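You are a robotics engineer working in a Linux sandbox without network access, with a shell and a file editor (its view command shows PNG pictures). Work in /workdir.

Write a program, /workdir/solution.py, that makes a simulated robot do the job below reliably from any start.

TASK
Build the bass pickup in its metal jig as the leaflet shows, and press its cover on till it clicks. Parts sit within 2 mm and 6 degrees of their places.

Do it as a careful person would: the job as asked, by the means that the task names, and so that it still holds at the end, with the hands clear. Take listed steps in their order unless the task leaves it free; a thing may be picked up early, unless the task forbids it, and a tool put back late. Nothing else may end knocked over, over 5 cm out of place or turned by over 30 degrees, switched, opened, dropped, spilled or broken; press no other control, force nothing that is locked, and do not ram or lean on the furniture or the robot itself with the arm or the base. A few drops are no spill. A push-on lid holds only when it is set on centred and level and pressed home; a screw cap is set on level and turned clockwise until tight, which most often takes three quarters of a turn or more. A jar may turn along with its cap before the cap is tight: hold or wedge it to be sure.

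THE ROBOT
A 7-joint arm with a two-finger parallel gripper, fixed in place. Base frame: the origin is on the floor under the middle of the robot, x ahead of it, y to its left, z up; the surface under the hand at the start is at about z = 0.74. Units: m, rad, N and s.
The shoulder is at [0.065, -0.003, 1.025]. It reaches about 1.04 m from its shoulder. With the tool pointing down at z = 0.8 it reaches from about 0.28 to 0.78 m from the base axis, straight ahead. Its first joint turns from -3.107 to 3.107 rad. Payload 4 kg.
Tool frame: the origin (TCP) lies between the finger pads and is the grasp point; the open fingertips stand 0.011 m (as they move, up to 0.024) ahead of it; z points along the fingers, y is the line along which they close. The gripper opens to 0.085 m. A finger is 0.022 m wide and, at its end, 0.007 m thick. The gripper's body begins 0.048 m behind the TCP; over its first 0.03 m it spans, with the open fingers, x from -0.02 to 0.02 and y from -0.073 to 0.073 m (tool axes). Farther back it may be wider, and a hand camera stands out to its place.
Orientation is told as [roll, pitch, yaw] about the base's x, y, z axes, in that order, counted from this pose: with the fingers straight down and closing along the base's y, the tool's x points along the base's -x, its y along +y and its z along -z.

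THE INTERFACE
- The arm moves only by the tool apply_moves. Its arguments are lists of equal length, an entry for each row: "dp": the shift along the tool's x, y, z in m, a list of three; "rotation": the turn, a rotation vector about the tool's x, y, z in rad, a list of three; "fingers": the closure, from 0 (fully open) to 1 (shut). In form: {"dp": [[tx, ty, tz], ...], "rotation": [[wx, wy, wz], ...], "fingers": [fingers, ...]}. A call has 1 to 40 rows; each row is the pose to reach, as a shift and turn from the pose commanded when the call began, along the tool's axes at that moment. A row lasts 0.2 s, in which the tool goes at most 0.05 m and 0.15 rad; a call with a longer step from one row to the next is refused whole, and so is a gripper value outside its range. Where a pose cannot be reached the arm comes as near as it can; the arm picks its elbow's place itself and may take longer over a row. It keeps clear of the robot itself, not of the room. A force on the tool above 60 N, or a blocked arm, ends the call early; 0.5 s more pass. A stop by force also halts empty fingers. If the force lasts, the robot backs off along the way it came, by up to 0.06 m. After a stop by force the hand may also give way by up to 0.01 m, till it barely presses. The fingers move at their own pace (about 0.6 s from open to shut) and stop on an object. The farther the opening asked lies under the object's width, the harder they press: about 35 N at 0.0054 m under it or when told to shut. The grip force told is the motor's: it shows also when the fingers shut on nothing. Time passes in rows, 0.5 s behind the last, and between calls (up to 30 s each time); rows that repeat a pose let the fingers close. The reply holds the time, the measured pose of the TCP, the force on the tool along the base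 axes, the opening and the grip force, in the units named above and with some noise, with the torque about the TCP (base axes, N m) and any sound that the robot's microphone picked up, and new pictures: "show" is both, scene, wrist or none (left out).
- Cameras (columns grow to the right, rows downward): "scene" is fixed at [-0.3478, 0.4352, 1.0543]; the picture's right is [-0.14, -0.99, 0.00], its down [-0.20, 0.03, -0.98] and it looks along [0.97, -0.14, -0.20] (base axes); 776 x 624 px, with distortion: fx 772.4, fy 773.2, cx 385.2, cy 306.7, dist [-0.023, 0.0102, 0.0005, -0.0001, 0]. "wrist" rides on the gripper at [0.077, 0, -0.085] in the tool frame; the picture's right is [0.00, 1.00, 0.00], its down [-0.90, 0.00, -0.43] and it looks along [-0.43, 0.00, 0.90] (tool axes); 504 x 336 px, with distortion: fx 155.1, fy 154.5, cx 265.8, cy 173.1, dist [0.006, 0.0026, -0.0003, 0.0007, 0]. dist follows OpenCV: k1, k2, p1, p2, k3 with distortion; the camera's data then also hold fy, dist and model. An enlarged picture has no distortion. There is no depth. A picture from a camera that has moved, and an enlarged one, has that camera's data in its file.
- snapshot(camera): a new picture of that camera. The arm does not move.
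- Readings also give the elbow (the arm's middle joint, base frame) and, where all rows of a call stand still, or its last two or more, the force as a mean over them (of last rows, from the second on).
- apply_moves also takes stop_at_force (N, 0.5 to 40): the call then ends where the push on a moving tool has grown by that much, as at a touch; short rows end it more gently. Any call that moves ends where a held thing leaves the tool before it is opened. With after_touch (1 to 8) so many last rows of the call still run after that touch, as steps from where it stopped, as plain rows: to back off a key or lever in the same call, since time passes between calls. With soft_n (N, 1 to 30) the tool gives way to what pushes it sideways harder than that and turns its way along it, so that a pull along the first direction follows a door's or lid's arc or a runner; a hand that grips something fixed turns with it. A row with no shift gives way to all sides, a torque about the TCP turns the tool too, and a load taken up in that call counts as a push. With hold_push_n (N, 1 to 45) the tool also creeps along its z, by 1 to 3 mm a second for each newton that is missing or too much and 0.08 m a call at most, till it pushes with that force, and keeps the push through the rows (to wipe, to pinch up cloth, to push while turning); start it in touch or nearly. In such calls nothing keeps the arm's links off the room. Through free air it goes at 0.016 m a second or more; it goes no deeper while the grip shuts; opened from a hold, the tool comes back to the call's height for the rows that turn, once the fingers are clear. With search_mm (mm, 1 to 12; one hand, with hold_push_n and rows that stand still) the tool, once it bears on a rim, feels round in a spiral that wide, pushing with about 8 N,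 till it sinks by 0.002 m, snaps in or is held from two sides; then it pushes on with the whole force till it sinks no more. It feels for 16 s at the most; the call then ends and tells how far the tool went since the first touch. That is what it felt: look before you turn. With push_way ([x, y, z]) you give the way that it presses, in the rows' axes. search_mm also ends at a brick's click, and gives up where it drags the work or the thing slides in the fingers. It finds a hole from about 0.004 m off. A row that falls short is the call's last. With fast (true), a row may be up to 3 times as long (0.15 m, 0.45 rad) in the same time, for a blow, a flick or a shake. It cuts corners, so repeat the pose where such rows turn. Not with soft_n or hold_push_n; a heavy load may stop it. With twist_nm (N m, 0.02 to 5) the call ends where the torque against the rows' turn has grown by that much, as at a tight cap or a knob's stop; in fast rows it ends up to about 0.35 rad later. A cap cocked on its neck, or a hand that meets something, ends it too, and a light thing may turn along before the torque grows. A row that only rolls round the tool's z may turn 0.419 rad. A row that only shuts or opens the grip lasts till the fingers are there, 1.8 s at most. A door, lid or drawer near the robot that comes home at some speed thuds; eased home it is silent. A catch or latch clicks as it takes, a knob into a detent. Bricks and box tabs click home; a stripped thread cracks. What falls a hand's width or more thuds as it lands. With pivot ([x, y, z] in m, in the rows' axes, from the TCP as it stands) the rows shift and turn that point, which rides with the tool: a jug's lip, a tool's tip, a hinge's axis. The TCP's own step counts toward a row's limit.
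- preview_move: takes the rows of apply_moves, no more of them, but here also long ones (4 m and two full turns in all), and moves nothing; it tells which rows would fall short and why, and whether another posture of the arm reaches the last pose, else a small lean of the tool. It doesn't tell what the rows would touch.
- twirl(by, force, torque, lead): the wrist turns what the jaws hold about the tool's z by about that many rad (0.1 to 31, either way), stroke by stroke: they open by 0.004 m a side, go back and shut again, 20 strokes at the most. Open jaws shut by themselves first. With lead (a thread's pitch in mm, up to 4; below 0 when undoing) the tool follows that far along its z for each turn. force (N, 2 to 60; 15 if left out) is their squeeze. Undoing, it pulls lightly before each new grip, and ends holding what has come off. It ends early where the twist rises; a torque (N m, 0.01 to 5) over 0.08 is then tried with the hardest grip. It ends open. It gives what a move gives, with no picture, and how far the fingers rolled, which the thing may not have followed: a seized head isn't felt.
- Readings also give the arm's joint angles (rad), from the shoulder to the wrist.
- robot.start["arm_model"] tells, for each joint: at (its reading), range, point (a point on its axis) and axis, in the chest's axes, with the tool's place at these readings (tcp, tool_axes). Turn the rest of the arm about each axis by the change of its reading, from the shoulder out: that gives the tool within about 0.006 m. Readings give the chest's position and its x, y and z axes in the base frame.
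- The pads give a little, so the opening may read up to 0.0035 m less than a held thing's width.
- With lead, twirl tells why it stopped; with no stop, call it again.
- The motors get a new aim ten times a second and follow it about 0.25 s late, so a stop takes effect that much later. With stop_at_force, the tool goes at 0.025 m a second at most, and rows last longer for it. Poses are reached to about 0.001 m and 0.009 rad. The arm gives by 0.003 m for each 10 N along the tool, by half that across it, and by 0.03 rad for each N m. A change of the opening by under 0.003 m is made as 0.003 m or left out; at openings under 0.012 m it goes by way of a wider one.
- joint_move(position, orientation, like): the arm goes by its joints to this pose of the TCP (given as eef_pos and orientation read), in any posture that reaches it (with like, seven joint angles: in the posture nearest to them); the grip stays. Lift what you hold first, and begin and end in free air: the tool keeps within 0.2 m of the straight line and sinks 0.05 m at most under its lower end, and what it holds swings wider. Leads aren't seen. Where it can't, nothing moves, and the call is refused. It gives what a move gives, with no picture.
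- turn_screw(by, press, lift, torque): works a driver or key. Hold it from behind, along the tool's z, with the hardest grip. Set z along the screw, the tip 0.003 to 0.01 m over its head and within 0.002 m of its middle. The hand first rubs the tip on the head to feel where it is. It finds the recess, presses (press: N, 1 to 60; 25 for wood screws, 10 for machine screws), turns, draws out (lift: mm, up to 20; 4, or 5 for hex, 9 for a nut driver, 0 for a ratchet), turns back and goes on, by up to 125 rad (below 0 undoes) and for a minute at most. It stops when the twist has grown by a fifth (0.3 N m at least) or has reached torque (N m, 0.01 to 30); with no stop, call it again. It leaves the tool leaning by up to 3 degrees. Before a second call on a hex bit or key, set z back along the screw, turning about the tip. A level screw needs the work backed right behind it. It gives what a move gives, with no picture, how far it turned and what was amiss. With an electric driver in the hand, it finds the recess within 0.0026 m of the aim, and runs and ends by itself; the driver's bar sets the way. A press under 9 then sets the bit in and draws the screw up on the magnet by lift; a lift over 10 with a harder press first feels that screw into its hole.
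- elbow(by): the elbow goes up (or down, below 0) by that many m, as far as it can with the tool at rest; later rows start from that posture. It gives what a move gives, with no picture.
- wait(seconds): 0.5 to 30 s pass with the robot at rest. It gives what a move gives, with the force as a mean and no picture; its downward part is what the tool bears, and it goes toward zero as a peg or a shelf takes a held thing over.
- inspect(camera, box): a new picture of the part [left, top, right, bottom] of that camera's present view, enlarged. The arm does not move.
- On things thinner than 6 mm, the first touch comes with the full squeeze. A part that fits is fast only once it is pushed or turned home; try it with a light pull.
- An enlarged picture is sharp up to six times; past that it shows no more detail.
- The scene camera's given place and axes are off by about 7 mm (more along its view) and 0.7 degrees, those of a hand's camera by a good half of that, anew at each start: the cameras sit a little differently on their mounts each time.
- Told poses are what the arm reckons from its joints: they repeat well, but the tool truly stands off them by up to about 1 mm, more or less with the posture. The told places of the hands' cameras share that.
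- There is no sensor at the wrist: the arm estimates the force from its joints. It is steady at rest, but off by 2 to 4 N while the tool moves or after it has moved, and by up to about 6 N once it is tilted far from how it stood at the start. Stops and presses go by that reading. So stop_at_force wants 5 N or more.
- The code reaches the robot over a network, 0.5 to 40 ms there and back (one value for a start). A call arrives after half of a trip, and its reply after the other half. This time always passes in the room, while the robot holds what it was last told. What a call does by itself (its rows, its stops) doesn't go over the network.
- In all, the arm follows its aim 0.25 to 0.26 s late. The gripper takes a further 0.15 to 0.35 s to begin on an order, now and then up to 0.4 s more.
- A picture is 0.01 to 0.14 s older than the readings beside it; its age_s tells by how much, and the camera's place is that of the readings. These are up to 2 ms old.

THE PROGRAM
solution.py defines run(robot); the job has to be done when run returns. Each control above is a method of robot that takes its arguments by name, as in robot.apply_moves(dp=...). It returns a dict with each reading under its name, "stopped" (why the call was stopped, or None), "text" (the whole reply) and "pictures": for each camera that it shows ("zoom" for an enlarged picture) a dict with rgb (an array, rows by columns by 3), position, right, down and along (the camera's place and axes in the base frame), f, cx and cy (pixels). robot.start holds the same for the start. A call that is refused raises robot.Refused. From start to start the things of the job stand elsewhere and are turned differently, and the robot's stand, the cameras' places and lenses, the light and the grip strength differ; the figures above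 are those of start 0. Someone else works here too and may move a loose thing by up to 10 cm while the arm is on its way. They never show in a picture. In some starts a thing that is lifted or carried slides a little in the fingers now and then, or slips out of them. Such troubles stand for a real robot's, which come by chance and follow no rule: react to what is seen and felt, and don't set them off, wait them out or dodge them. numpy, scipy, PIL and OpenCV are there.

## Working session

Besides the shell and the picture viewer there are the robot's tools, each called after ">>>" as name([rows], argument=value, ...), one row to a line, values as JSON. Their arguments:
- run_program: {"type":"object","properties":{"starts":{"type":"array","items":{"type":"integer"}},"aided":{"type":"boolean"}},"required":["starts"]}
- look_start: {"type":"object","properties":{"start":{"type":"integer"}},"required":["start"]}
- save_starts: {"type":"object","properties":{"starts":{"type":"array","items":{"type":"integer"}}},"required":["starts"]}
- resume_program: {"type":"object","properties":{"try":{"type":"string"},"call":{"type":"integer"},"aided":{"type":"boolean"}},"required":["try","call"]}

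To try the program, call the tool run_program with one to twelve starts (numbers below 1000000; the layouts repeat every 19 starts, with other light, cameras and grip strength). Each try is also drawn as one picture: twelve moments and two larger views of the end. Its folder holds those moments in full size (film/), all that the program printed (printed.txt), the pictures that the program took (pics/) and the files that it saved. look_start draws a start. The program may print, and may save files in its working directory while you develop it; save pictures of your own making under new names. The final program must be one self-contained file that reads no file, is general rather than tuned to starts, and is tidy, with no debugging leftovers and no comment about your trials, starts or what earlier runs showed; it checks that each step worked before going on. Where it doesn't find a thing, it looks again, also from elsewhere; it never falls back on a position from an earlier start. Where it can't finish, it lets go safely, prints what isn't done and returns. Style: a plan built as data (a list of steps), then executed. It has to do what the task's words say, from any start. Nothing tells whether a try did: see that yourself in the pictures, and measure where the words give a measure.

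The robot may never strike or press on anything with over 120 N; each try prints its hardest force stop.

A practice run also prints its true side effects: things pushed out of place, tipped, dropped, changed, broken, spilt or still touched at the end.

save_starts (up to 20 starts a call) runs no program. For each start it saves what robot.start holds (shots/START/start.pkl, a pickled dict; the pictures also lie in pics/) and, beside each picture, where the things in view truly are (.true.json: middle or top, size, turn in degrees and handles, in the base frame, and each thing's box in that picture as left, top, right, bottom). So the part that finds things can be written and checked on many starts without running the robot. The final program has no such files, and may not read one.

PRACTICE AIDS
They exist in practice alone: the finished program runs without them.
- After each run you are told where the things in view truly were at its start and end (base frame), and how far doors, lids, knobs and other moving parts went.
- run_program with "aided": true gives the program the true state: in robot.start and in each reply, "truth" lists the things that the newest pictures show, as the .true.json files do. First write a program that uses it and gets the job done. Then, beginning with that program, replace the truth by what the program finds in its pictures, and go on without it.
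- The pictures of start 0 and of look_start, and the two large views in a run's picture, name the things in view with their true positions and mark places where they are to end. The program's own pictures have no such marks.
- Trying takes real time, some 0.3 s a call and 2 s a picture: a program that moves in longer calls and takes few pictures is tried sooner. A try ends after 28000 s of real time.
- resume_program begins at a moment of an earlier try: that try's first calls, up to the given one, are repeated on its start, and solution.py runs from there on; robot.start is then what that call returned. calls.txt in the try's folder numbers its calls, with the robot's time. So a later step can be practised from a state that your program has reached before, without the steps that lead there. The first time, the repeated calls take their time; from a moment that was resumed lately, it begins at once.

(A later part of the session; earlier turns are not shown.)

```bash
cd /workdir && sed -n 560,1090p solution.py
```

```text
    """The forearm's pose: from the elbow, z to the wrist, y across the plane in which the arm bends.

    Left to itself, the arm keeps its shoulder, its elbow and the tool's axis in one plane."""
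    span = min(norm(wrist_centre(tool) - SHOULDER), REACH)
    out = (wrist_centre(tool) - SHOULDER) / norm(wrist_centre(tool) - SHOULDER)
    down = tool[:3, 2] - (tool[:3, 2] @ out) * out
    down /= norm(down)
    dip = np.arccos(min(1.0, (span ** 2 + FOREARM ** 2 - UPPER_ARM ** 2) / (2 * span * FOREARM)))
    z, x = np.cos(dip) * out + np.sin(dip) * down, np.cos(dip) * down - np.sin(dip) * out
    return np.vstack([np.c_[x, np.cross(z, x), z, wrist_centre(tool) - FOREARM * z], [0, 0, 0, 1]])


def reachable(tool, roll_limit=ROLL_LIMIT):
    """Whether the arm gets to a tool pose with none of its wrist's joints at an end."""
    if not 0.25 < norm(wrist_centre(tool) - SHOULDER) < REACH or slant(tool) > 64 * DEG or tool[2, 2] > 0:
        return False
    wrist = forearm(tool)[:3, :3].T @ tool[:3, :3]
    yaw = posture(tool)[5] - neutral_yaw(tool)
    roll = yaw + wrap(np.arctan2(wrist[1, 0], -wrist[1, 1]) - yaw)
    return wrist[2, 2] > np.cos(1.97) and max(abs(yaw), abs(roll)) < roll_limit


def within_reach(tool):
    """The tool at the same place, leaning outward as far as the arm needs to get there."""
    x, y, _ = tool[:3, 3] - SHOULDER
    for lean in np.arange(0, 46, 2) * DEG:
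        leaning = frame(tool[:3, 3], lean * np.array([y, -x, 0]) / np.hypot(x, y)) @ frame(-tool[:3, 3]) @ tool
        if norm(wrist_centre(leaning) - SHOULDER) < REACH - 0.004:
            break
    return leaning


def at_height(tool, z):
    return rise(z - tool[2, 3]) @ tool


def between(start, end, stride, turn=0.12):
    """Evenly spaced tool poses from one to another, without the first."""
    a, b = posture(start), posture(end)
    count = int(max(norm((b - a)[:3]) / stride, (norm((b - a)[3:5]) + abs((b - a)[5])) / turn)) + 1
    return [from_posture(a + (b - a) * (i + 1) / count) for i in range(count)]


def path(stations, stride):
    """The rows that lead from the first of some tool poses through the others, with a pause at each."""
    return [row for a, b in zip(stations, stations[1:]) for row in between(a, b, stride) + [b]]


class Arm:
    """Moves the hand and takes pictures with its camera."""

    def __init__(self, robot):
        self.robot = robot
        self.asked = FULL_OPENING               # the opening that the fingers go to in every move
        self.heard = []
        self.take_readings(robot.start)
        self.aim = self.pose                    # the commanded pose, from which a call's rows count
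        self.lens = robot.start["pictures"]["wrist"]
        self.mount = inv(self.pose) @ told_pose(self.lens)

    def take_readings(self, reply):
        turn = Rotation.from_euler("xyz", reply["orientation"]).as_rotvec()
        self.pose = frame(reply["eef_pos"], turn) @ FINGERS_DOWN
        self.opening = max(reply["width"], 0.0)
        self.force = np.array(reply["wrist_force"])
        self.joints, self.stopped = reply["joint angles"], reply["stopped"]
        if "heard" in reply:
            self.heard.append(str(reply["heard"]))

    def send(self, rows, in_touch=False, **options):
        """Goes through tool poses, one to a row, till the last one or a stop."""
        for first in range(0, len(rows), 40):
            batch = rows[first:first + 40]
            moves = np.array([to_vector(inv(self.aim) @ row) for row in batch])
            reply = self.robot.apply_moves(dp=moves[:, :3].tolist(), rotation=moves[:, 3:].tolist(),
                                           fingers=[1 - float(self.asked) / FULL_OPENING] * len(moves), **options)
            self.take_readings(reply)
            lag = to_vector(inv(batch[-1]) @ self.pose)
            strayed = not in_touch and (norm(lag[:3]) > 2.5 * MM or norm(lag[3:]) > DEG)
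            if self.stopped or strayed or "now the measured one" in reply["text"]:
                self.aim = self.pose
                return
            self.aim = batch[-1] if in_touch else batch[-1] @ to_pose(lag / 5)

    def move(self, *stations, stride=0.025, **options):
        self.send(path([self.aim, *stations], stride), **options)

    def keep_elbow_up(self):
        if abs(self.joints[2]) > 0.5:
            self.take_readings(self.robot.elbow(by=0.4))
            self.aim = self.pose

    def feel_for_hole(self):
        self.send([self.aim] * 3, hold_push_n=8, search_mm=3)
        self.aim = self.pose

    def set_opening(self, opening):
        self.asked = min(opening, FULL_OPENING)
        self.send([self.aim] * 3, in_touch=True)

    def look(self, points=None):
        """A picture that just takes in the points, or else the whole view."""
        full = np.array(self.lens["rgb"].shape[1::-1], float)
        low, high = np.zeros(2), full
        if points is not None:
            seen = carry(inv(self.pose @ self.mount), points)
            pixels = self.lens["f"] * seen[:, :2] / np.maximum(seen[:, 2:], 0.01) + [self.lens["cx"], self.lens["cy"]]
            low, high = np.clip(pixels.min(0), 0, full), np.clip(pixels.max(0), 0, full)
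        size = full * np.clip(((high - low + 6) / full).max(), 1 / 6, 1)
        corner = np.clip((low + high - size) / 2, 0, full - size)
        reply = self.robot.inspect(camera="wrist", box=[int(edge) for edge in (*corner, *(corner + size))])
        return Picture(reply["pictures"]["zoom"], self)


# ---------------------------------------------------------------- calibration

MOUNT_LEEWAY = slack(4, 4, 9, 0.7, 0.7, 0.7)
READING_LEEWAY = slack(0.25, 0.25, 0.25, 0.05, 0.05, 0.05)


def calibrate(arm, jig, pictures):
    """Finds the camera's true place on the hand, and the jig's, from several views of the jig.

    The jig's height is known already."""
    views = []
    for picture in pictures:
        guess = best_guess(picture, JIG.edges, shifted(jig.pose, 16 * MM, 2 * MM, 20 * MM), MM)
        pose, quality = fit([picture], JIG.edges, guess, slack(2, 2, 3, 1, 1, 2), COARSE[1:])
        if quality > 0.35:
            views.append((picture, JIG.edges[picture.shows(carry(pose, JIG.edges[:, :3]))], inv(picture.camera) @ pose))
    if len(views) < 4:
        raise Trouble("the jig is not clear enough in the pictures")

    def unpack(x):
        mount, pose = arm.mount @ to_pose(x[:6]), jig.pose @ frame(x[6:9], (0, 0, x[9]))
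        strays = x[10:].reshape(-1, 6)
        return mount, pose, [inv(view[0].tool @ to_pose(stray) @ mount) @ pose for view, stray in zip(views, strays)]

    leeway = np.r_[MOUNT_LEEWAY, slack(20, 20, 0.02, 0, 0, 5)[[0, 1, 2, 5]], np.tile(READING_LEEWAY, len(views))]
    found, seen_from = np.zeros(len(leeway)), [view[2] for view in views]
    for scale, tolerance in ((0.3 * MM, 20 * MM), (0.4 * MM, 0.4 * MM), (0.25 * MM, 0.25 * MM), (0.2 * MM, 0.2 * MM)):
        matches = [picture.match(pose, edges, scale) for (picture, edges, _), pose in zip(views, seen_from)]

        def residuals(x):
            poses = unpack(found + x)[2]
            errors, weights = zip(*(picture.misfit(pose, edges, matched, tolerance)
                                    for (picture, edges, _), pose, matched in zip(views, poses, matches)))
            return (np.r_[np.concatenate(errors) / EDGE_NOISE, (found + x) / leeway],
                    np.r_[np.concatenate(weights), np.ones(len(leeway))])

        found = found + least_squares(residuals, len(leeway), 3)
        seen_from = unpack(found)[2]
    arm.mount, jig.pose, _ = unpack(found)


# ---------------------------------------------------------------- the mat and the space over it

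TABLE_ABOUT = 0.74
OVER_EVERYTHING = 0.31
CELL = 0.01
RIM = 0.012
LEAFLET_LEAN = 25 * DEG
ELBOW_RADIUS = 0.06
LEAFLET_CARD = np.array([box((-222, 222), (0, 150), (-70, 315))])


class Mat:
    """The green work mat. Its frame lies in the middle of its front edge, y pointing away from the robot."""

    def __init__(self, overviews, z):
        tints = np.concatenate([picture.tint[picture.tint > 0.12] for picture in overviews])
        if len(tints) < 1500:
            raise Trouble("the work mat is not in view")
        self.least_tint, self.z = np.median(tints) - 0.15, z
        spots = np.vstack([p.on_plane(np.argwhere(self.largest_piece(p))[::3, ::-1], z) for p in overviews])
        self.middle = spots.mean(0)
        angle = cv2.minAreaRect(spots[:, :2].astype(np.float32))[2] * DEG
        away = np.arctan2(self.middle[1], self.middle[0]) - np.pi / 2
        turn = spin(away + wrap(4 * (angle - away)) / 4)
        low, high = np.percentile(carry(inv(turn), spots), [0.05, 99.95], axis=0)
        self.pose = turn @ frame(((low[0] + high[0]) / 2, low[1], z))
        self.half_width, self.depth = (high[0] - low[0]) / 2, high[1] - low[1]

    def green(self, picture):
        return picture.tint > self.least_tint

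    def largest_piece(self, picture):
        pieces, _ = ndimage.label(ndimage.binary_opening(self.green(picture), iterations=2))
        return pieces == np.bincount(pieces[pieces > 0], minlength=2).argmax()

    def margin(self, points):
        """How far points lie inside the mat's edges."""
        x, y, _ = np.moveaxis(carry(inv(self.pose), points), -1, 0)
        return np.minimum(self.half_width - abs(x), np.minimum(y, self.depth - y))

    def at(self, x, y, height=0.0):
        return self.pose @ frame((x, y, height))


def find_leaflet(picture, mat):
    """The pose of the leaflet's card, which leans back from the straight line where it hides the mat."""
    across = np.arange(0.01 - mat.half_width, mat.half_width - 0.01, 0.004)
    x, y = np.meshgrid(across, np.arange(0.2, 0.6, MM), indexing="ij")
    wide = ndimage.binary_opening(~ndimage.binary_fill_holes(mat.largest_piece(picture)), disc(6))
    hidden = picture.sample(wide, carry(mat.pose, np.stack([x, y, 0 * x + 3 * MM], -1)))
    ends = np.c_[x[:, 0], y[0, hidden.argmax(1)]][hidden.any(1)]
    lines = (abs((ends - end) @ [-np.sin(yaw), np.cos(yaw)]) < 4 * MM
             for end in ends[::4] for yaw in np.arange(-35, 36) * DEG)
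    foot = ends[max(lines, key=np.sum, default=[])]
    if len(foot) < 60:
        raise Trouble("the leaflet is not in view")
    slope, offset = np.polyfit(*foot.T, 1)
    middle = (foot[0, 0] + foot[-1, 0]) / 2
    return mat.at(middle, slope * middle + offset) @ spin(np.arctan(slope)) @ frame(turn=(-LEAFLET_LEAN, 0, 0))


class Room:
    """The space that the hand may use: wherever the camera has seen through to the mat, and straight above
    the mat, but for the leaflet. Low down it takes in the table's rim; higher up, things may overhang."""

    def __init__(self, mat, overviews, things):
        self.leaflet = find_leaflet(max(overviews, key=lambda p: carry(inv(mat.pose), p.camera[:3, 3])[1]), mat)
        self.table, self.corner = mat.z, mat.at(-mat.half_width - 0.1, -0.3)
        ticks = [np.arange(0, span, CELL) for span in (2 * mat.half_width + 0.2, mat.depth + 0.3, 0.42)]
        cells = carry(inv(mat.pose) @ self.corner, np.stack(np.meshgrid(*ticks, indexing="ij"), -1))
        x, _, z = np.moveaxis(cells, -1, 0)
        inside = mat.half_width - abs(x)
        free = inside > np.select([z < 0.095, z < OVER_EVERYTHING - 0.04], [-RIM, 0.055], 0.0)
        for picture in overviews:
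            eye = carry(inv(mat.pose), picture.camera[:3, 3])
            behind = eye + (cells - eye) * eye[2] / np.maximum(eye[2] - cells[..., 2:], CELL)
            # Seen from above an edge of the mat, whatever hangs over the rim also hides that edge.
            by_edge = (abs(x - eye[0]) < 0.07) & (inside > -RIM) & (z < 0.2)
            behind[by_edge, 0] = np.clip(behind[by_edge, 0], 0.006 - mat.half_width, mat.half_width - 0.006)
            covered = mat.largest_piece(picture) | picture.silhouettes(things, 3 * MM)
            covered = ndimage.binary_fill_holes(ndimage.binary_closing(covered, disc(4)))
            free |= picture.sample(covered, carry(mat.pose, behind))
        free = np.logical_or.accumulate(free) & np.logical_or.accumulate(free[::-1])[::-1]    # nothing floats
        self.distance = (ndimage.distance_transform_edt(free) - ndimage.distance_transform_edt(~free)) * CELL

    def clearance(self, points):
        cells = carry(inv(self.corner), points).T / CELL
        from_sides = ndimage.map_coordinates(self.distance, cells, order=1, mode="nearest").min() - 0.7 * CELL
        return min(from_sides, box_distance(LEAFLET_CARD, carry(inv(self.leaflet), points)))

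    def leeway(self, tool, body):
        """The clearance of the elbow and of some points that ride with the tool."""
        return min(self.clearance(carry(tool, body)), self.clearance(forearm(tool)[None, :3, 3]) - ELBOW_RADIUS)


# ---------------------------------------------------------------- finding things

SEARCH_CELL = 1.25 * MM


@dataclass
class Signs:
    """What a picture must show of a thing that stands on the mat."""
    quality: float              # the share of its edges that are borne out
    ends: float = -1            # the same for its two ends
    mat_around: float = 0.35
    tone: tuple = (0, np.inf)   # its brightness against the mat's


SIGNS = {JIG: Signs(0.35), BLOCK: Signs(0.55), COVER: Signs(0.37), COVER_UPSIDE_DOWN: Signs(0.45),
         BASEPLATE: Signs(0.41), COVER_ON_SIDE: Signs(0.6, 0.35, 0.78, (1.3, np.inf)),
         BOBBIN: Signs(0.42, 0.25, tone=(0, 1.5)), BOBBIN_ON_SIDE: Signs(0.63, 0.35, 0.78, (1, np.inf)),
         BAR: Signs(0.68, 0.25, 0.78, (0, 1.5)), BAR_ON_SIDE: Signs(0.68, 0.25, 0.78, (0, 1.5)),
         LYING_POLE: Signs(0.42, 0.25, 0.78, (1.2, np.inf)), POLE: Signs(0.52)}
# For a part that rests on something: the least rough support and the least quality that it must have.
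PERCHED = {COVER: (0.22, 0.38), COVER_UPSIDE_DOWN: (0.35, 0.55), BASEPLATE: (0.18, 0.4), BOBBIN: (0.27, 0.45),
           BAR: (0.25, 0.5), BAR_ON_SIDE: (0.25, 0.5), LYING_POLE: (0.22, 0.35), POLE: (0.24, 0.35)}


def outline_matches(picture, shape, z, where, count):
    """The likeliest level poses of a shape with its foot at z and its middle within a mask of the picture."""
    top = z + shape.outline[0, 2]
    spots = picture.on_plane(np.argwhere(where)[:, ::-1], top)
    if not len(spots):
        return []
    reach = norm(shape.outline[:, :2], axis=1).max() + 4 * SEARCH_CELL
    low, high = spots.min(0) - reach, spots.max(0) + reach
    x, y = np.meshgrid(np.arange(low[0], high[0], SEARCH_CELL), np.arange(low[1], high[1], SEARCH_CELL))
    grid = np.stack([x, y, 0 * x + top], -1)
    blur = max(0.1, 0.4 * SEARCH_CELL / picture.pixel_size(frame(spots.mean(0))))
    flat = cv2.remap(cv2.GaussianBlur(picture.tones, (0, 0), blur), picture.project(grid).astype(np.float32), None,
                     cv2.INTER_LINEAR, borderMode=cv2.BORDER_REPLICATE)
    field = edge_field(flat, 0.7).ravel()
    inside = picture.sample(where, grid)
    inside &= (grid[..., :2] > low[:2] + reach - MM).all(2) & (grid[..., :2] < high[:2] - reach + MM).all(2)
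    cells = np.flatnonzero(inside)
    if not len(cells):
        return []
    outline = shape.outline[::len(shape.outline) // 48 + 1]
    yaws = np.arange(0, np.pi, 2 * SEARCH_CELL / reach) if shape is not POLE else [0.0]
    scores = []
    for yaw in yaws:
        steps = np.rint(carry(spin(yaw), outline[:, :3])[:, :2] / SEARCH_CELL).astype(int) @ [1, x.shape[1]]
        ways = ((outline[:, 3] + 1j * outline[:, 4]) * np.exp(1j * yaw)) ** 2
        scores.append((field[cells[:, None] + steps] @ ways.conj().astype(field.dtype)).real / len(outline))
    score, best_yaw, places = np.max(scores, 0), np.argmax(scores, 0), grid.reshape(-1, 3)[cells]
    poses = []
    while len(poses) < count and score.max() > 0.2:
        i = score.argmax()
        poses.append(frame((*places[i, :2], z), (0, 0, yaws[best_yaw[i]])))
        score[norm(places - places[i], axis=1) < 8 * MM] = 0
    return poses


def beside_outline(picture, thing, offset):
    """The points in view that lie this far outside a thing's outline."""
    outline = thing.shape.outline
    points = carry(thing.pose, outline[:, :3] + offset * np.cross(outline[:, 3:], [0, 0, 1.0]))
    return points[picture.shows(points)]


def mean_at(picture, image, points):
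    return picture.sample(image, points).sum() / max(1, len(points))


def in_view(picture, thing):
    return picture.shows(carry(thing.pose, thing.shape.outline[:, :3])).mean()


def pole_fit(picture, guess, leeway, blockers=()):
    """Fits an upright pole, turned to face the camera as its close-up drawing does."""
    away = guess[:2, 3] - picture.camera[:2, 3]
    guess = frame(guess[:3, 3], (0, 0, np.arctan2(away[1], away[0])))
    edges = POLE_TOP if picture.pixel_size(guess) < 0.55 * MM else POLE.edges
    guess = best_guess(picture, edges, shifted(guess, 1.5 * leeway[0], leeway[0] / 2), 0.3 * MM, blockers)
    return fit([picture], edges, guess, leeway, blockers=blockers)


def fit_held(picture, part):
    """Fits a part that is in the fingers, where it can have slid along the pads or turned between them.

    It counts as having slid only if that agrees clearly better with the picture."""
    edges = POLE_IN_HAND if part.shape is POLE else part.shape.edges
    pose, quality = fit([picture], edges, part.pose, slack(1, 1, 0.3, 0.5, 0.7, 0.5), COARSE[2:])
    sunk = fit([picture], edges, part.pose, slack(2, 1, 2, 0.5, 3, 0.5), COARSE[1:] + FINE[2:])
    if sunk[1] > quality + 0.03 and sunk[0][2, 3] < pose[2, 3] - 0.5 * MM:
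        pose, quality = sunk
    if quality < 0.55:
        pinch = picture.tool @ rise(0.018)
        slides = [pinch @ frame((x * MM, 0, z * MM), (0, pitch * DEG, 0)) @ inv(pinch) @ part.pose
                  for x in range(-8, 9) for z in np.arange(-4.5, 9.1, 1.5) for pitch in range(-15, 16, 5)]
        guess = best_guess(picture, edges, slides, 0.6 * MM)
        slid = fit([picture], edges, guess, slack(1, 1, 1.5, 1, 4, 1), COARSE[2:])
        if slid[1] > quality + 0.08:
            return slid
    return pose, quality


def confirm(picture, mat, shape, guess, known=(), height_doubt=0.5):
    """The thing that stands on the mat near a guessed pose, if the picture bears it out: by its edges,
    by the mat all round it and none within it, and by its being as dark or as light as it should be."""
    if shape is POLE:
        pose, quality = pole_fit(picture, guess, slack(1, 1, 0, 0, 0, 0))
    else:
        guess = best_guess(picture, shape.edges, shifted(guess, 3 * MM, 1.5 * MM), 0.8 * MM)
        pose, quality = fit([picture], shape.edges, guess, slack(2, 2, height_doubt, 0, 0, 3), COARSE[1:])
    thing, green, light = Thing(shape, pose), mat.green(picture), picture.tones[..., 0]
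    inside, outside = beside_outline(picture, thing, -2 * MM), beside_outline(picture, thing, 4 * MM)
    outside = outside[~picture.sample(picture.silhouettes([*known, thing], MM) & ~green, outside)]
    ends = picture.agreement(pose, shape.outline[abs(shape.outline[:, 4]) > 0.7]).mean()
    tone, signs = mean_at(picture, light, inside) / (1e-6 + mean_at(picture, light, outside)), SIGNS[shape]
    good = (quality > signs.quality and ends > signs.ends and signs.tone[0] <= tone < signs.tone[1]
            and in_view(picture, thing) > 0.7 and mean_at(picture, green, inside) < 0.25
            and mean_at(picture, green, outside) > signs.mat_around)
    if shape in (COVER, COVER_UPSIDE_DOWN):
        good = good and shape is max((COVER, COVER_UPSIDE_DOWN), key=lambda s: picture.agreement(pose, s.edges).mean())
    return thing if good else None


def gone(picture, mat, thing):
    """Whether the picture shows the bare mat where a thing was."""
    inside = beside_outline(picture, thing, -2.5 * MM)
    return len(inside) > len(thing.shape.outline) / 3 and mean_at(picture, mat.green(picture), inside) > 0.5


def unexplained(picture, mat, things):
    """The pixels over the mat that show neither the mat, the hand nor one of the things."""
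    odd = ~mat.green(picture) & ~picture.silhouettes(things, 1.5 * MM)
    spots = picture.on_plane(np.argwhere(odd)[:, ::-1], mat.z + 0.015)
    odd[odd] = (mat.margin(spots) > -RIM) & picture.shows(spots)
    return odd


def poles_in_holes(picture, bobbin):
    """The poles that stand in a loose bobbin's holes."""
    poles, light = [], picture.tones[..., 0]
    for x in COLUMNS:
        guess = bobbin.pose @ frame((x * MM, 0, 0))
        if picture.pixel_size(guess) < 0.7 * MM:
            pose, quality = pole_fit(picture, guess, slack(0.4, 0.4, 0, 0, 0, 0), [bobbin])
            top, rim = beside_outline(picture, Thing(POLE, pose), -2 * MM), beside_outline(picture, bobbin, -2 * MM)
            brightness = mean_at(picture, light, top) / (1e-6 + mean_at(picture, light, rim))
            if quality > SIGNS[POLE].quality and brightness > 1.1:
                poles.append(Thing(POLE, pose))
    return poles


def detect(picture, mat, known, may_have_fallen):
    """The loose things that a picture shows on the mat, apart from the known ones."""
    found = []
    odd = unexplained(picture, mat, known)
    pixel = picture.pixel_size(frame(picture.on_plane(picture.size[None] / 2, mat.z)[0]))
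    pieces, _ = ndimage.label(ndimage.binary_opening(mat.green(picture), iterations=2))
    areas = np.bincount(pieces.ravel())[pieces] * pixel ** 2
    open_mat = (pieces > 0) & (areas > 0.015 ** 2)    # not just through a hole
    from_mat = ndimage.distance_transform_edt(~open_mat) * pixel
    odd |= (pieces > 0) & ~open_mat & ~picture.silhouettes(known, 1.5 * MM)
    for shape in (s for s in SIGNS if s is not JIG and (s is s.kind or s.kind in may_have_fallen)):
        where = odd & (from_mat > shape.size[1] / 4) & (from_mat < shape.size[1] + 0.01)
        for guess in outline_matches(picture, shape, mat.z, where, 12 if shape is POLE else 4):
            if picture.sample(odd, carry(guess, shape.outline[:, :3] * [0.8, 0.8, 1])).mean() > 0.5:
                thing = confirm(picture, mat, shape, guess, known + found)
                if thing:
                    found += [thing] + (poles_in_holes(picture, thing) if shape is BOBBIN else [])
                    odd &= ~picture.silhouettes([thing], 1.5 * MM)
    return found


def along_sight(picture, shape, guess):
    """The poses that look much like a level one in this picture: nearer or farther, or leaning and a little aside."""
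    centre, eye = guess @ rise(shape.outline[0, 2]), picture.camera[:3, 3]
    sight = (eye - centre[:3, 3]) / (eye - centre[:3, 3])[2]
    slides = np.array([frame(sight * height) for height in np.arange(-22, 23, 1.5) * MM])
    rolls = np.arange(-40, 41, 8) * DEG if shape.size[1] > 0.02 else [0]
    pitches = np.arange(-32, 33, 8) * DEG if shape.size[0] > 0.02 else [0]
    asides = [y * MM for y in range(-9, 10, 3) if abs(y) * MM < shape.size[1] / 5]
    tilts = np.array([frame((0, y, 0), (roll, pitch, 0)) for y in asides for roll in rolls for pitch in pitches])
    return (slides[:, None] @ centre @ tilts @ inv(centre) @ guess).reshape(-1, 4, 4)


def joint_support(views, shape, poses, points=90):
    """For each pose, how well two of the pictures bear out a shape's sides and both of its ends."""
    edges = shape.pattern[::len(shape.pattern) // points + 1]
    across = abs(edges[:, 4]) > 0.7
    groups = (edges[~across], edges[across & (edges[:, 0] > 0)], edges[across & (edges[:, 0] < 0)])
    sides, *ends = np.array([[picture.support(field, poses, group) for picture, field in views] for group in groups])
    return np.sort(0.6 * sides + 0.4 * np.minimum(*ends), axis=0)[-2]


def perched(thing, mat, others):
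    """Whether a thing rests on one of the others, without being sunk into it.

    The cover is hollow, a pole may stick in a hole, and a wide part may have toppled the pole that it hides."""
    points, is_pole = skins([thing]), thing.shape.kind is POLE
    over_mat = points[:, 2].min() - mat.z
    gaps = np.array([other.gap(points) for other in others])
    solid = [other.shape is JIG if thing.shape is POLE else thing.shape is not COVER
             and (is_pole or other.shape is not POLE) for other in others]
    stands_out = thing.shape is not POLE or min(other.gap([thing.top[:3, 3]]) for other in others) > 6 * MM
    rests = gaps.min() < 2.5 * MM or (thing.shape.size[1] > 0.04 and abs(over_mat) < 2 * MM)
    return ((over_mat > 3 * MM or slant(thing.pose) > 6 * DEG) and slant(thing.pose) < 45 * DEG
            and stands_out and rests and gaps[solid].min(initial=over_mat) > -2.5 * MM)


def right_tone(pictures, mat, thing):
    """Whether a thing's spine is as light or as dark, against the mat, as it should be."""
    spine = carry(thing.pose, thing.shape.edges[:, :3] * [0.8, 0, 1])
    tone = np.median([mean_at(p, p.tones[..., 0], spine[p.shows(spine)]) / np.median(p.tones[mat.green(p), 0])
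                      for p in pictures])
    return tone > 1.2 if thing.shape.kind is COVER else tone < 1.3 or thing.shape.kind in (BASEPLATE, POLE)


def find_perched(pictures, mat, kind, known):
    """The part of a kind, if any, that several pictures agree on as resting on one of the known things."""
    views, rated = [(picture, picture.new_edges(known if kind in (POLE, BAR) else [])) for picture in pictures], []
    count, scales = (40, FINE) if kind is POLE else (6, COARSE)
    for shape in (shape for shape in PERCHED if shape.kind is kind):
        for picture, height in itertools.product(pictures, (0.012, 0.036)):
            for guess in outline_matches(picture, shape, mat.z + height, ~mat.green(picture), count):
                poses = along_sight(picture, shape, guess)
                poses = poses[np.argsort(-joint_support(views, shape, poses, 24))[:1000]]
                scores = joint_support(views, shape, poses)
                rated += [(scores[i], Thing(shape, poses[i])) for i in np.argsort(-scores)[:8]]
    on_mat = []
    for score, thing in sorted(rated, key=lambda pair: -pair[0]):
        least_support, least_quality = PERCHED[thing.shape]
        if (score > least_support and not twin(thing, known + on_mat)
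                and all(norm((thing.top - other.top)[:3, 3]) > 0.02 for other in on_mat)):
            leeway = slack(1.5, 1.5, 1.5, *(5 * (thing.shape.size[1::-1] > 0.02)), 4)
            thing.pose, quality = fit(pictures, thing.shape.edges, thing.pose, leeway, scales, known)
            if quality > least_quality and perched(thing, mat, known) and right_tone(pictures, mat, thing):
                return thing
            if abs(thing.pose[2, 3] - mat.z) < 3 * MM:
                on_mat.append(thing)
    return None


def twin(thing, others):
    """The one of the others that is the same thing, seen another time."""
    return next((other for other in others if other.shape.kind is thing.shape.kind
                 and min(other.gap([thing.middle]), thing.gap([other.middle])) < 3 * MM), None)


def piece_of(thing, others):
    """Whether a thing lies within a wider one, and so is only a piece of that. A pole may stand in a hole."""
    wider = [other for other in others if other.shape.size[1] > thing.shape.size[1] + 5 * MM]
    depths = [box_distance(other.shape.bounds[None], carry(inv(other.pose), [thing.middle])) for other in wider]
    return thing.shape is not POLE and min(depths, default=0) < 0


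def find_jig(pictures, mat):
    """The jig, at whatever height the table turns out to be; its x axis runs to the robot's right."""
    for offset, picture in itertools.product((0, 0.012, -0.012), pictures):
        where = unexplained(picture, mat, []) & (ndimage.distance_transform_edt(~mat.green(picture)) > 20)
        for guess in outline_matches(picture, JIG, mat.z + offset, where, 2):
            jig = confirm(picture, mat, JIG, guess, height_doubt=8)
            if jig and in_view(picture, jig) > 0.9:
                yaw = heading(mat.pose) + wrap(2 * (heading(jig.pose) - heading(mat.pose))) / 2
                return Thing(JIG, frame((*jig.pose[:2, 3], mat.z), (0, 0, yaw)))
    raise Trouble("the jig is not in view")


# ---------------------------------------------------------------- choosing a grasp

CARRY_HEIGHT = 0.052
REGRASPING = 4              # the cost of a grasp in which a part cannot be set in
NOT_RIGHTING = 25           # the cost of a grasp in which a fallen part can be moved, but not set upright


@dataclass
class Grasp:
    thing: Thing
    tool: np.ndarray        # the tool's pose as the fingers shut
    shape: Shape            # the shape in which the thing is to be put down
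    grip: np.ndarray        # that shape's pose in the tool's frame
    width: float
```

```bash
cd /workdir && sed -n 1090,1500p solution.py
```

```text
    width: float
    opening: float
    cost: float
    square: bool            # whether the pads lie flat on the faces by which it goes into the jig


@dataclass
class Push:
    thing: Thing
    tool: np.ndarray        # the tool's pose as the push begins
    shift: np.ndarray
    opening: float = 0.0


@functools.cache
def ways_to_grasp(shape):
    """Every way for the hand to come at a shape, the plainest first: with its cost, and whether it can right it."""
    yaws, rolls = (range(0, 360, 15), [0]) if shape is POLE else ((0, 180), range(-20, 21, 4))
    pitches = range(-40 if shape is shape.kind else -24, 57, 8)
    slides = (-0.75, 0, 0.75) if shape is POLE else (-1, -0.5, 0, 0.5, 1)
    ways = []
    for hold, yaw, slide, pitch, roll, spare in itertools.product(shape.holds, yaws, slides, pitches, rolls, (12, 6)):
        cost = (4 * (hold is not shape.holds[0]) + 2.5 * abs(slide) + abs(pitch) / 5 + abs(roll) / 2
                + 2 * (abs(pitch) > 8 or roll != 0) + (12 - spare) / 3)
        fingers = (frame((slide * hold.slide, 0, 0), (roll * DEG, 0, 0)) @ frame(turn=(0, pitch * DEG, 0))
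                   @ rise(tip_reach(hold.width)) @ FINGERS_DOWN)
        fallen = shape is not shape.kind
        rights = fallen and roll == 0 and (inv(shape.righting) @ hold.pose @ fingers)[2, 2] < -np.cos(61 * DEG)
        ways.append((cost + NOT_RIGHTING * (fallen and not rights), hold, spin(yaw * DEG), fingers, spare * MM, rights))
    return sorted(ways, key=lambda way: way[0])


def fingertip_height(part, hold, tool, spare, around, table):
    """The cost of the best height for the fingers, and that height, counted from the tool pose; or None.

    They must clear the table, other things and the part's other faces, and still get a bite of the pinched ones."""
    boxes = np.vstack([hand_boxes(hold.width + spare), finger_boxes(hold.width + 4 * MM)[:4]])
    tips = np.vstack([corners(tip) for tip in (*boxes[:2], *boxes[-4:-2])])
    lowest = table + 0.3 * MM - carry(tool, tips)[:, 2].min()
    heights = np.unique(np.maximum(lowest, np.arange(-4, 14) * MM))
    upward = part.pose[:3, 2] @ tool[:3, :3]
    faces = carry(inv(tool) @ part.pose @ hold.pose, hold.faces) - heights[:, None, None, None] * upward
    bites = np.minimum(11 * MM - abs(faces[..., 0]), tip_reach(hold.width) - faces[..., 2]).max(2).min(1)
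    found, doubt = [], 2 * MM if part.middle[2] > table + 5 * MM else 0    # a perched part's height is less sure
    for height, bite in zip(heights[bites > 1.5 * MM][::-1], bites[bites > 1.5 * MM][::-1]):
        gap = hand_gap(boxes, part.above(height) @ tool, around)
        if gap < MM or hand_gap(boxes, part.above(height) @ tool, skins([part])) < 0.6 * MM:
            break
        bite -= doubt
        cost = (abs(height - max(0, lowest)) / 1.5 + max(0, 4 * MM - gap)
                + max(0, 4.5 * MM - bite) + 8 * max(0, 2.5 * MM - bite))
        found.append((cost / MM, height))
    return min(found, default=None)


def can_stand(grip, width):
    """Whether a part that is held like this can be set flat on the mat without the hand's touching it."""
    points = hand_points(width)
    behind_tips = np.maximum(0, tip_reach(width) - points[:, 2])
    return (carry(inv(grip), points)[:, 2] > 0.8 * MM + 0.1 * behind_tips).all()


def best_grasp(thing, others, room, wanted_yaw, failed, serves, ceiling=np.inf):
    """The plainest way to take a thing that keeps the hand clear of the others and of the room, or None.

    Tool poses like those that have failed are shunned, and so are grasps that do not serve to set the part in.
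    A fallen part is best taken so that it can be set upright."""
    around = skins(others)
    around = around[norm(around - thing.pose[:3, 3], axis=1) < 0.2]
    best = None
    for cost, hold, turn, fingers, spare, rights in ways_to_grasp(thing.shape):
        if cost >= ceiling:
            break
        part = Thing(thing.shape, thing.pose @ turn)
        tool = part.pose @ hold.pose @ fingers
        if not (reachable(tool, ROLL_LIMIT - 0.15) and reachable(rise(CARRY_HEIGHT + 0.004) @ tool, ROLL_LIMIT - 0.15)):
            continue
        cost += 0.4 * abs(posture(tool)[5] - wanted_yaw) + 4 * (not reachable(tool, ROLL_LIMIT - 0.4))
        cost += 6 * sum(apart(tool, other) < 0.015 and norm(to_vector(inv(other) @ tool)[3:]) < 0.3 for other in failed)
        found = cost < ceiling and fingertip_height(part, hold, tool, spare, around, room.table)
        if not found:
            continue
        tool = part.above(found[1]) @ tool
        body = hand_points(hold.width + spare)
        leeway = min(room.leeway(rise(height) @ tool, body) for height in (0, CARRY_HEIGHT / 2, CARRY_HEIGHT))
        cost += found[0] + max(0, 0.018 - leeway) / 0.004
        shape, grip = part.shape, inv(tool) @ part.pose
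        square = shape is shape.kind and hold is shape.holds[0] and abs(grip[1, 2]) < 0.01
        if rights and can_stand(grip @ shape.righting, hold.width):
            shape, grip = shape.kind, grip @ shape.righting
        elif rights:
            cost += NOT_RIGHTING
        if leeway > MM and cost < ceiling:
            grasp = Grasp(thing, tool, shape, grip, hold.width, hold.width + spare, cost, square)
            grasp.cost += REGRASPING * (square and not serves(grasp))
            if grasp.cost < ceiling:
                best, ceiling = grasp, grasp.cost
    return best


def pushes(thing, others, room):
    """The ways, the plainest first, in which the shut fingers can slide a thing over the mat.

    It may slide along what it is next to, but no nearer to that."""
    around, own = skins(others), skins([thing])

    def gaps(shift):
        return np.array([Thing(thing.shape, shift @ thing.pose).gap(around), room.clearance(carry(shift, own))])

    least_gaps = np.minimum(5 * MM, gaps(frame()) - MM)
    leans, yaws = np.array([(0, 20, 30, 40), (180, 90, -90, 0)]) * DEG
    bearings = np.array([90, -90, 0, 180, 8, -8, 172, -172]) * DEG
    for length, lean, bearing, yaw in itertools.product((0.04, 0.07, 0.1), leans, bearings, yaws):
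        way = thing.pose @ spin(bearing)
        shifts = [frame(share * length * way[:3, 0]) for share in np.linspace(0, 1, 6)]
        if not all((gaps(shift) > least_gaps).all() for shift in shifts[1:]):
            continue
        tool = fingertips_on(way @ frame((0, 0, 1.5 * MM + 0.012 * np.sin(lean)), (0, lean, 0)) @ spin(yaw))
        behind = (frame(-back * way[:3, 0]) @ tool for back in np.arange(0.01, 0.1, MM))
        tool = next((tool for tool in behind if hand_gap(hand_boxes(0), tool, own) > 3 * MM), None)
        if tool is None:
            continue
        tools = [shift @ tool for shift in shifts] + [rise(CARRY_HEIGHT) @ tool, rise(CARRY_HEIGHT) @ shifts[-1] @ tool]
        if all(reachable(tool, ROLL_LIMIT - 0.15) and room.leeway(tool, hand_points(0)) > MM
               and hand_gap(hand_boxes(0), tool, around) > 3 * MM for tool in tools):
            yield Push(thing, tool, shifts[-1])


# ---------------------------------------------------------------- the job

RELEASE = 4 * MM
SEATED_WITHIN = 1.4 * MM
HELD_UP = 1.8 * MM
BACK_OFF = rise(-0.016)


@dataclass
class Seat:
    """Where a part goes: its place on the part that guides it, and from how high above that it is guided."""
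    name: str
    shape: Shape
    guide: str
    place: tuple
    lead_in: float
    surround: float = 0.012     # how much of the guide its pictures must take in around it

    def on(self, guide_pose):
        return guide_pose @ frame(np.array(self.place) * MM)


class Builder:
    """Keeps track of what is where, and carries out the steps of the plan."""

    def __init__(self, robot):
        self.arm = Arm(robot)
        self.mat = self.room = None
        self.built = {}             # the jig and the parts in it, by name
        self.loose = []             # the things on the mat
        self.seat = None            # the seat that is being filled
        self.held = None            # the grasp of the part in the hand
        self.dropped = None         # a part that has just left the fingers, as it was then
        self.astray = []            # parts that are to be looked for, each where it may have come to rest
        self.may_have_fallen = {POLE, BAR}
        self.failed = []            # tool poses from which a part could not be seen or taken
        self.searches = 0

    @property
    def jig(self):
        return self.built["the jig"]

    def standing(self, but=None):
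        return [thing for thing in [*self.built.values(), *self.loose] if thing is not but]

    def in_hand(self):
        return Thing(self.held.shape, self.arm.pose @ self.held.grip)

    # ------------------------------------------------------------ moving

    def mind_grip(self):
        if self.held and (self.arm.opening < self.held.width - 4 * MM or "left the tool" in str(self.arm.stopped)):
            self.dropped, self.held = self.in_hand(), None
            self.astray.append(self.dropped)
            raise Trouble(f"the {self.dropped.shape.name} left the fingers")

    def go(self, *stations, **options):
        """A move through free air."""
        for route in (stations, stations[-1:]):
            self.arm.move(*route, **options)
            self.mind_grip()
            miss = norm(self.arm.pose[:3, 3] - stations[-1][:3, 3])
            if self.arm.stopped or miss > 0.015:
                break
            if miss < 4 * MM:
                return
        raise Trouble(f"the arm fell short of its aim ({self.arm.stopped or 'it was not stopped'})")

    def lower_to(self, tool):
        """Goes slowly, and no farther than a light touch. Gives how far above its aim the tool has stayed."""
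        self.arm.move(tool, stride=0.004, stop_at_force=10)
        self.mind_grip()
        return self.arm.pose[2, 3] - tool[2, 3]

    def touch(self, place, doubt=2 * MM):
        """Presses lightly on a level face with the shut fingertips. Gives how much higher than expected it is."""
        tool = fingertips_on(place)
        self.arm.set_opening(0)
        self.lower_to(rise(-doubt) @ tool)
        self.arm.move(rise(-3 * MM) @ self.arm.pose, stride=0.002, in_touch=True)
        excess = self.arm.pose[2, 3] - tool[2, 3]
        self.go(rise(excess + 0.012) @ tool, stride=0.006)
        return excess

    def body(self):
        """Points on the hand and on what it holds, in the tool's frame."""
        if not self.held:
            return hand_points(self.arm.asked)
        return np.vstack([hand_points(self.held.width), carry(self.held.grip, self.held.shape.skin)])

    def lifted(self, tool):
        """The tool pose, raised till the hand and its load are over all that stands on the mat."""
        return rise(max(0.0, self.mat.z + CARRY_HEIGHT - carry(tool, self.body())[:, 2].min())) @ tool

    def lift(self):
        self.go(self.lifted(self.arm.aim), stride=0.01)

    def leeway(self, tools):
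        body = self.body()
        return min(self.room.leeway(tool, body) if reachable(tool) else -1.0 for tool in tools)

    def travel(self, goal, opening=None):
        """Goes to a tool pose, or above it, by the shortest of a few routes that keeps clear of the room.

        Given an opening, the fingers narrow to it as they leave, or widen to it once they are there."""
        opening = self.arm.asked if opening is None else opening
        self.arm.asked = min(self.arm.asked, opening)
        start, end = self.lifted(self.arm.aim), self.lifted(goal)
        hub = self.mat.at(0, 0.12)[:2, 3]
        ways = [[], [frame((*(hub - tool[:2, 3]), 0)) @ tool for tool in (start, end)],
                [within_reach(at_height(tool, self.mat.z + OVER_EVERYTHING)) for tool in (start, end)]]
        ways[2:2] = [ways[1][:1], ways[1][1:]]
        enough = min(0.02, self.leeway([start, end]) - 0.004)
        rated = [min(enough, self.leeway(path([start, *way, end], 0.02))) for way in ways]
        if max(rated) < min(0.0, enough):
            raise Trouble("there is no clear way for the hand")
        first = [start] if start[2, 3] > self.arm.aim[2, 3] + MM else []
        self.go(*first, *ways[int(np.argmax(rated))], end)
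        self.arm.keep_elbow_up()
        if opening > self.arm.asked:
            self.arm.set_opening(opening)

    # ------------------------------------------------------------ looking over the mat

    def station(self, x, y, yaw):
        return within_reach(self.mat.at(x, y, OVER_EVERYTHING) @ spin(yaw * DEG) @ FINGERS_DOWN)

    def tiles(self, rows):
        """Enlarged pictures of the mat, from left to right along some rows."""
        cross = np.array([[-0.19, 0, 0], [0.19, 0, 0], [0, -0.12, 0], [0, 0.12, 0]])
        return [self.arm.look(carry(self.mat.at(0.62 * side * self.mat.half_width, y), cross))
                for y in rows for side in (0, -1, 1)]

    def survey(self):
        """Finds the mat, the jig and the parts, calibrates the camera, and learns where the hand may go."""
        height = TABLE_ABOUT + OVER_EVERYTHING
        self.go(at_height(self.arm.aim, height))
        overviews = [self.arm.look()]
        for _ in range(2):
            x, y, _ = Mat(overviews, TABLE_ABOUT).middle
            over_middle = frame((x, y, height), (0, 0, np.arctan2(y, x) - np.pi))
            self.go(within_reach(over_middle @ frame((0.06, 0, 0)) @ FINGERS_DOWN))
            overviews.append(self.arm.look())
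        self.mat, tiles = Mat(overviews, TABLE_ABOUT), []
        side = self.mat.half_width
        for x, y, yaw, rows in ((0, 0, -90, [0.07]), (0.07 - side, -0.03, 0, []), (0.07 - side, 0.19, 0, []),
                                (0, 0.25, -90, [0.19, 0.33]), (side - 0.125, 0.19, -180, [])):
            self.go(self.station(x, y, yaw))
            overviews.append(self.arm.look())
            tiles += self.tiles(rows)
        self.mat = Mat(overviews, TABLE_ABOUT)
        self.built["the jig"] = find_jig(tiles[3:] + tiles[:3], self.mat)
        self.room = Room(self.mat, overviews, [self.jig])
        views = self.views_of_jig() + [tile for tile in tiles if in_view(tile, self.jig) > 0.6]
        plate = self.jig.pose @ rise(JIG_TOP * MM)
        self.travel(fingertips_on(plate), 0)
        excess = self.touch(plate, doubt=0.015)
        if abs(excess) > 0.015:
            raise Trouble("the jig is not where it was seen")
        self.jig.pose = rise(excess) @ self.jig.pose
        calibrate(self.arm, self.jig, views)
        self.mat = Mat(overviews, self.jig.pose[2, 3])
        for tile in tiles:
            self.notice(tile)
        self.room = Room(self.mat, overviews, self.standing())

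    def views_of_jig(self):
        pictures = []
        for yaw, lean_x, lean_y in ((-180, 0, 0), (-180, 0, 20), (-180, 20, 0), (-90, 20, 0),
                                    (-90, 0, 0), (0, 20, 0), (0, 0, -20), (0, 0, 0)):
            lean = frame((0, 0, 0.02), (lean_x * DEG, lean_y * DEG, 0))
            tool = within_reach(self.jig.pose @ lean @ spin(yaw * DEG) @ frame((0.025, 0, 0.09)) @ FINGERS_DOWN)
            if self.leeway([tool]) > 0.01:
                self.travel(tool)
                pictures.append(self.arm.look(self.jig.corners(0.01)))
        return pictures

    def views_around(self, thing):
        """Pictures of a thing's place and its surroundings from three sides."""
        x, y, _ = carry(inv(self.mat.pose), thing.middle)
        side = self.mat.half_width - 0.12
        vantages = [self.mat.at(np.clip(x, -side, side), np.clip(y, 0, 0.25), 0.155),
                    self.mat.at(0.5 * x, np.clip(y, 0.08, 0.18), 0.2)]
        square = corners([(-1, -1, 0), (1, 1, 0)]) * (0.08 + thing.shape.kind.size[0] / 2)
        area, pictures = carry(self.mat.at(x, y, 0.015), square), []
        for above, yaw in itertools.product(vantages, (0, -90, -180, -45, -135, 45, -225)):
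            tool = within_reach(above @ spin(yaw * DEG) @ frame((0.02, 0, 0)) @ FINGERS_DOWN)
            if len(pictures) < 3 and self.leeway([tool]) > 0.01:
                self.travel(tool, FULL_OPENING)
                pictures.append(self.arm.look(area))
        if len(pictures) < 2:
            raise Trouble(f"the camera does not get round the {thing.shape.name}")
        return pictures

    def notice(self, picture, known=()):
        """Brings the list of loose things up to date with a picture. Gives those that it shows."""
        seen = []
        for thing in detect(picture, self.mat, [*self.built.values(), *known], self.may_have_fallen):
            old = twin(thing, self.loose)
            if old and old.shape is not thing.shape:
                thing = confirm(picture, self.mat, old.shape, old.pose) or thing
            seen.append(thing)
        things = seen + [old for old in self.loose if not gone(picture, self.mat, old) and not twin(old, seen)]
        self.loose = [thing for thing in things if not piece_of(thing, things)]
        return [thing for thing in seen if thing in self.loose]

    def search(self):
        """Looks the mat over again, from other places each time."""
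        self.searches += 1
        shift = (0.06, -0.09, 0.0)[self.searches % 3]
        for y, rows in ((0.03, [0.07]), (0.22, [0.19, 0.33])):
            self.travel(self.station(shift, y, -90), FULL_OPENING)
            for tile in self.tiles(rows):
                self.notice(tile)

    # ------------------------------------------------------------ picking up and putting aside

    def grasp_for(self, thing, without=None, ceiling=np.inf):
        others = [other for other in self.standing(but=thing) if other is not without]
        poles = [other.pose[:3, 3] for other in others if other.shape is POLE]
        if thing.shape is BOBBIN and poles and thing.gap(poles) < MM:
            return None
        return best_grasp(thing, others, self.room, heading(self.jig.pose), self.failed, self.serves, ceiling)

    def push_for(self, thing):
        """A push that brings a thing to where it can be taken, or None. Poles would topple or roll."""
        others = self.standing(but=thing)
        for push in pushes(thing, others, self.room) if thing.shape.kind is not POLE else ():
            moved = Thing(thing.shape, push.shift @ thing.pose)
            tried = any(np.allclose(push.tool, tool, atol=0.01) for tool in self.failed)
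            if (self.mat.margin(moved.middle) > 0.05 and not tried
                    and best_grasp(moved, others, self.room, heading(self.jig.pose), [], self.serves, 15)):
                return push
        return None

    def serves(self, grasp):
        return grasp.shape is not self.seat.shape or self.release_height(grasp) is not None

    def choose(self, kind):
        """What to go for next: a grasp of a part of this kind, or else of one that hems it in, or else a push."""
        parts = [thing for thing in self.loose if thing.shape.kind is kind]
        for ceiling in (3, 8, np.inf):
            grasps = list(filter(None, (self.grasp_for(part, ceiling=ceiling) for part in parts)))
            if grasps:
                return min(grasps, key=lambda grasp: grasp.cost)
        in_the_way = (other for part in parts for other in self.loose if other is not part and other.shape.holds
                      and part.gap(skins([other])) < 0.03 and self.grasp_for(part, without=other))
        return next(filter(None, itertools.chain(map(self.grasp_for, in_the_way), map(self.push_for, parts))), None)

    def fetch(self, kind):
        """Picks up what is chosen, after a fresh look at it and at what stands around it."""
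        searched = False
        for _ in range(8):
            choice = self.choose(kind)
            if not choice:
                if searched:
                    break
                searched = True
                self.search()
                continue
            self.failed.append(choice.tool)
            self.travel(choice.tool, choice.opening)
            picture = self.arm.look(choice.thing.corners(0.04))
            thing = twin(choice.thing, self.notice(picture))
            if not thing:
                self.loose = [other for other in self.loose if other is not choice.thing]
                if gone(picture, self.mat, choice.thing):
                    continue
                return self.astray.append(choice.thing)
            self.failed.pop()
            if grasp := self.grasp_for(thing):
                return self.pick(grasp)
            if push := self.push_for(thing):
                self.slide(push)
        self.astray = [Thing(kind, thing.pose) for thing in self.standing() if thing.shape in (JIG, BLOCK, COVER)]
        raise Trouble(f"no {kind.name} is where the hand can take it")

    def retrieve(self, lost):
        """Looks where a part went astray. If it has come to rest on something, it is picked up at once."""
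        self.may_have_fallen.add(lost.shape.kind)
        pictures = self.views_around(lost)
        self.loose = [thing for thing in self.loose
                      if thing.shape is BLOCK or not any(gone(picture, self.mat, thing) for picture in pictures)]
```

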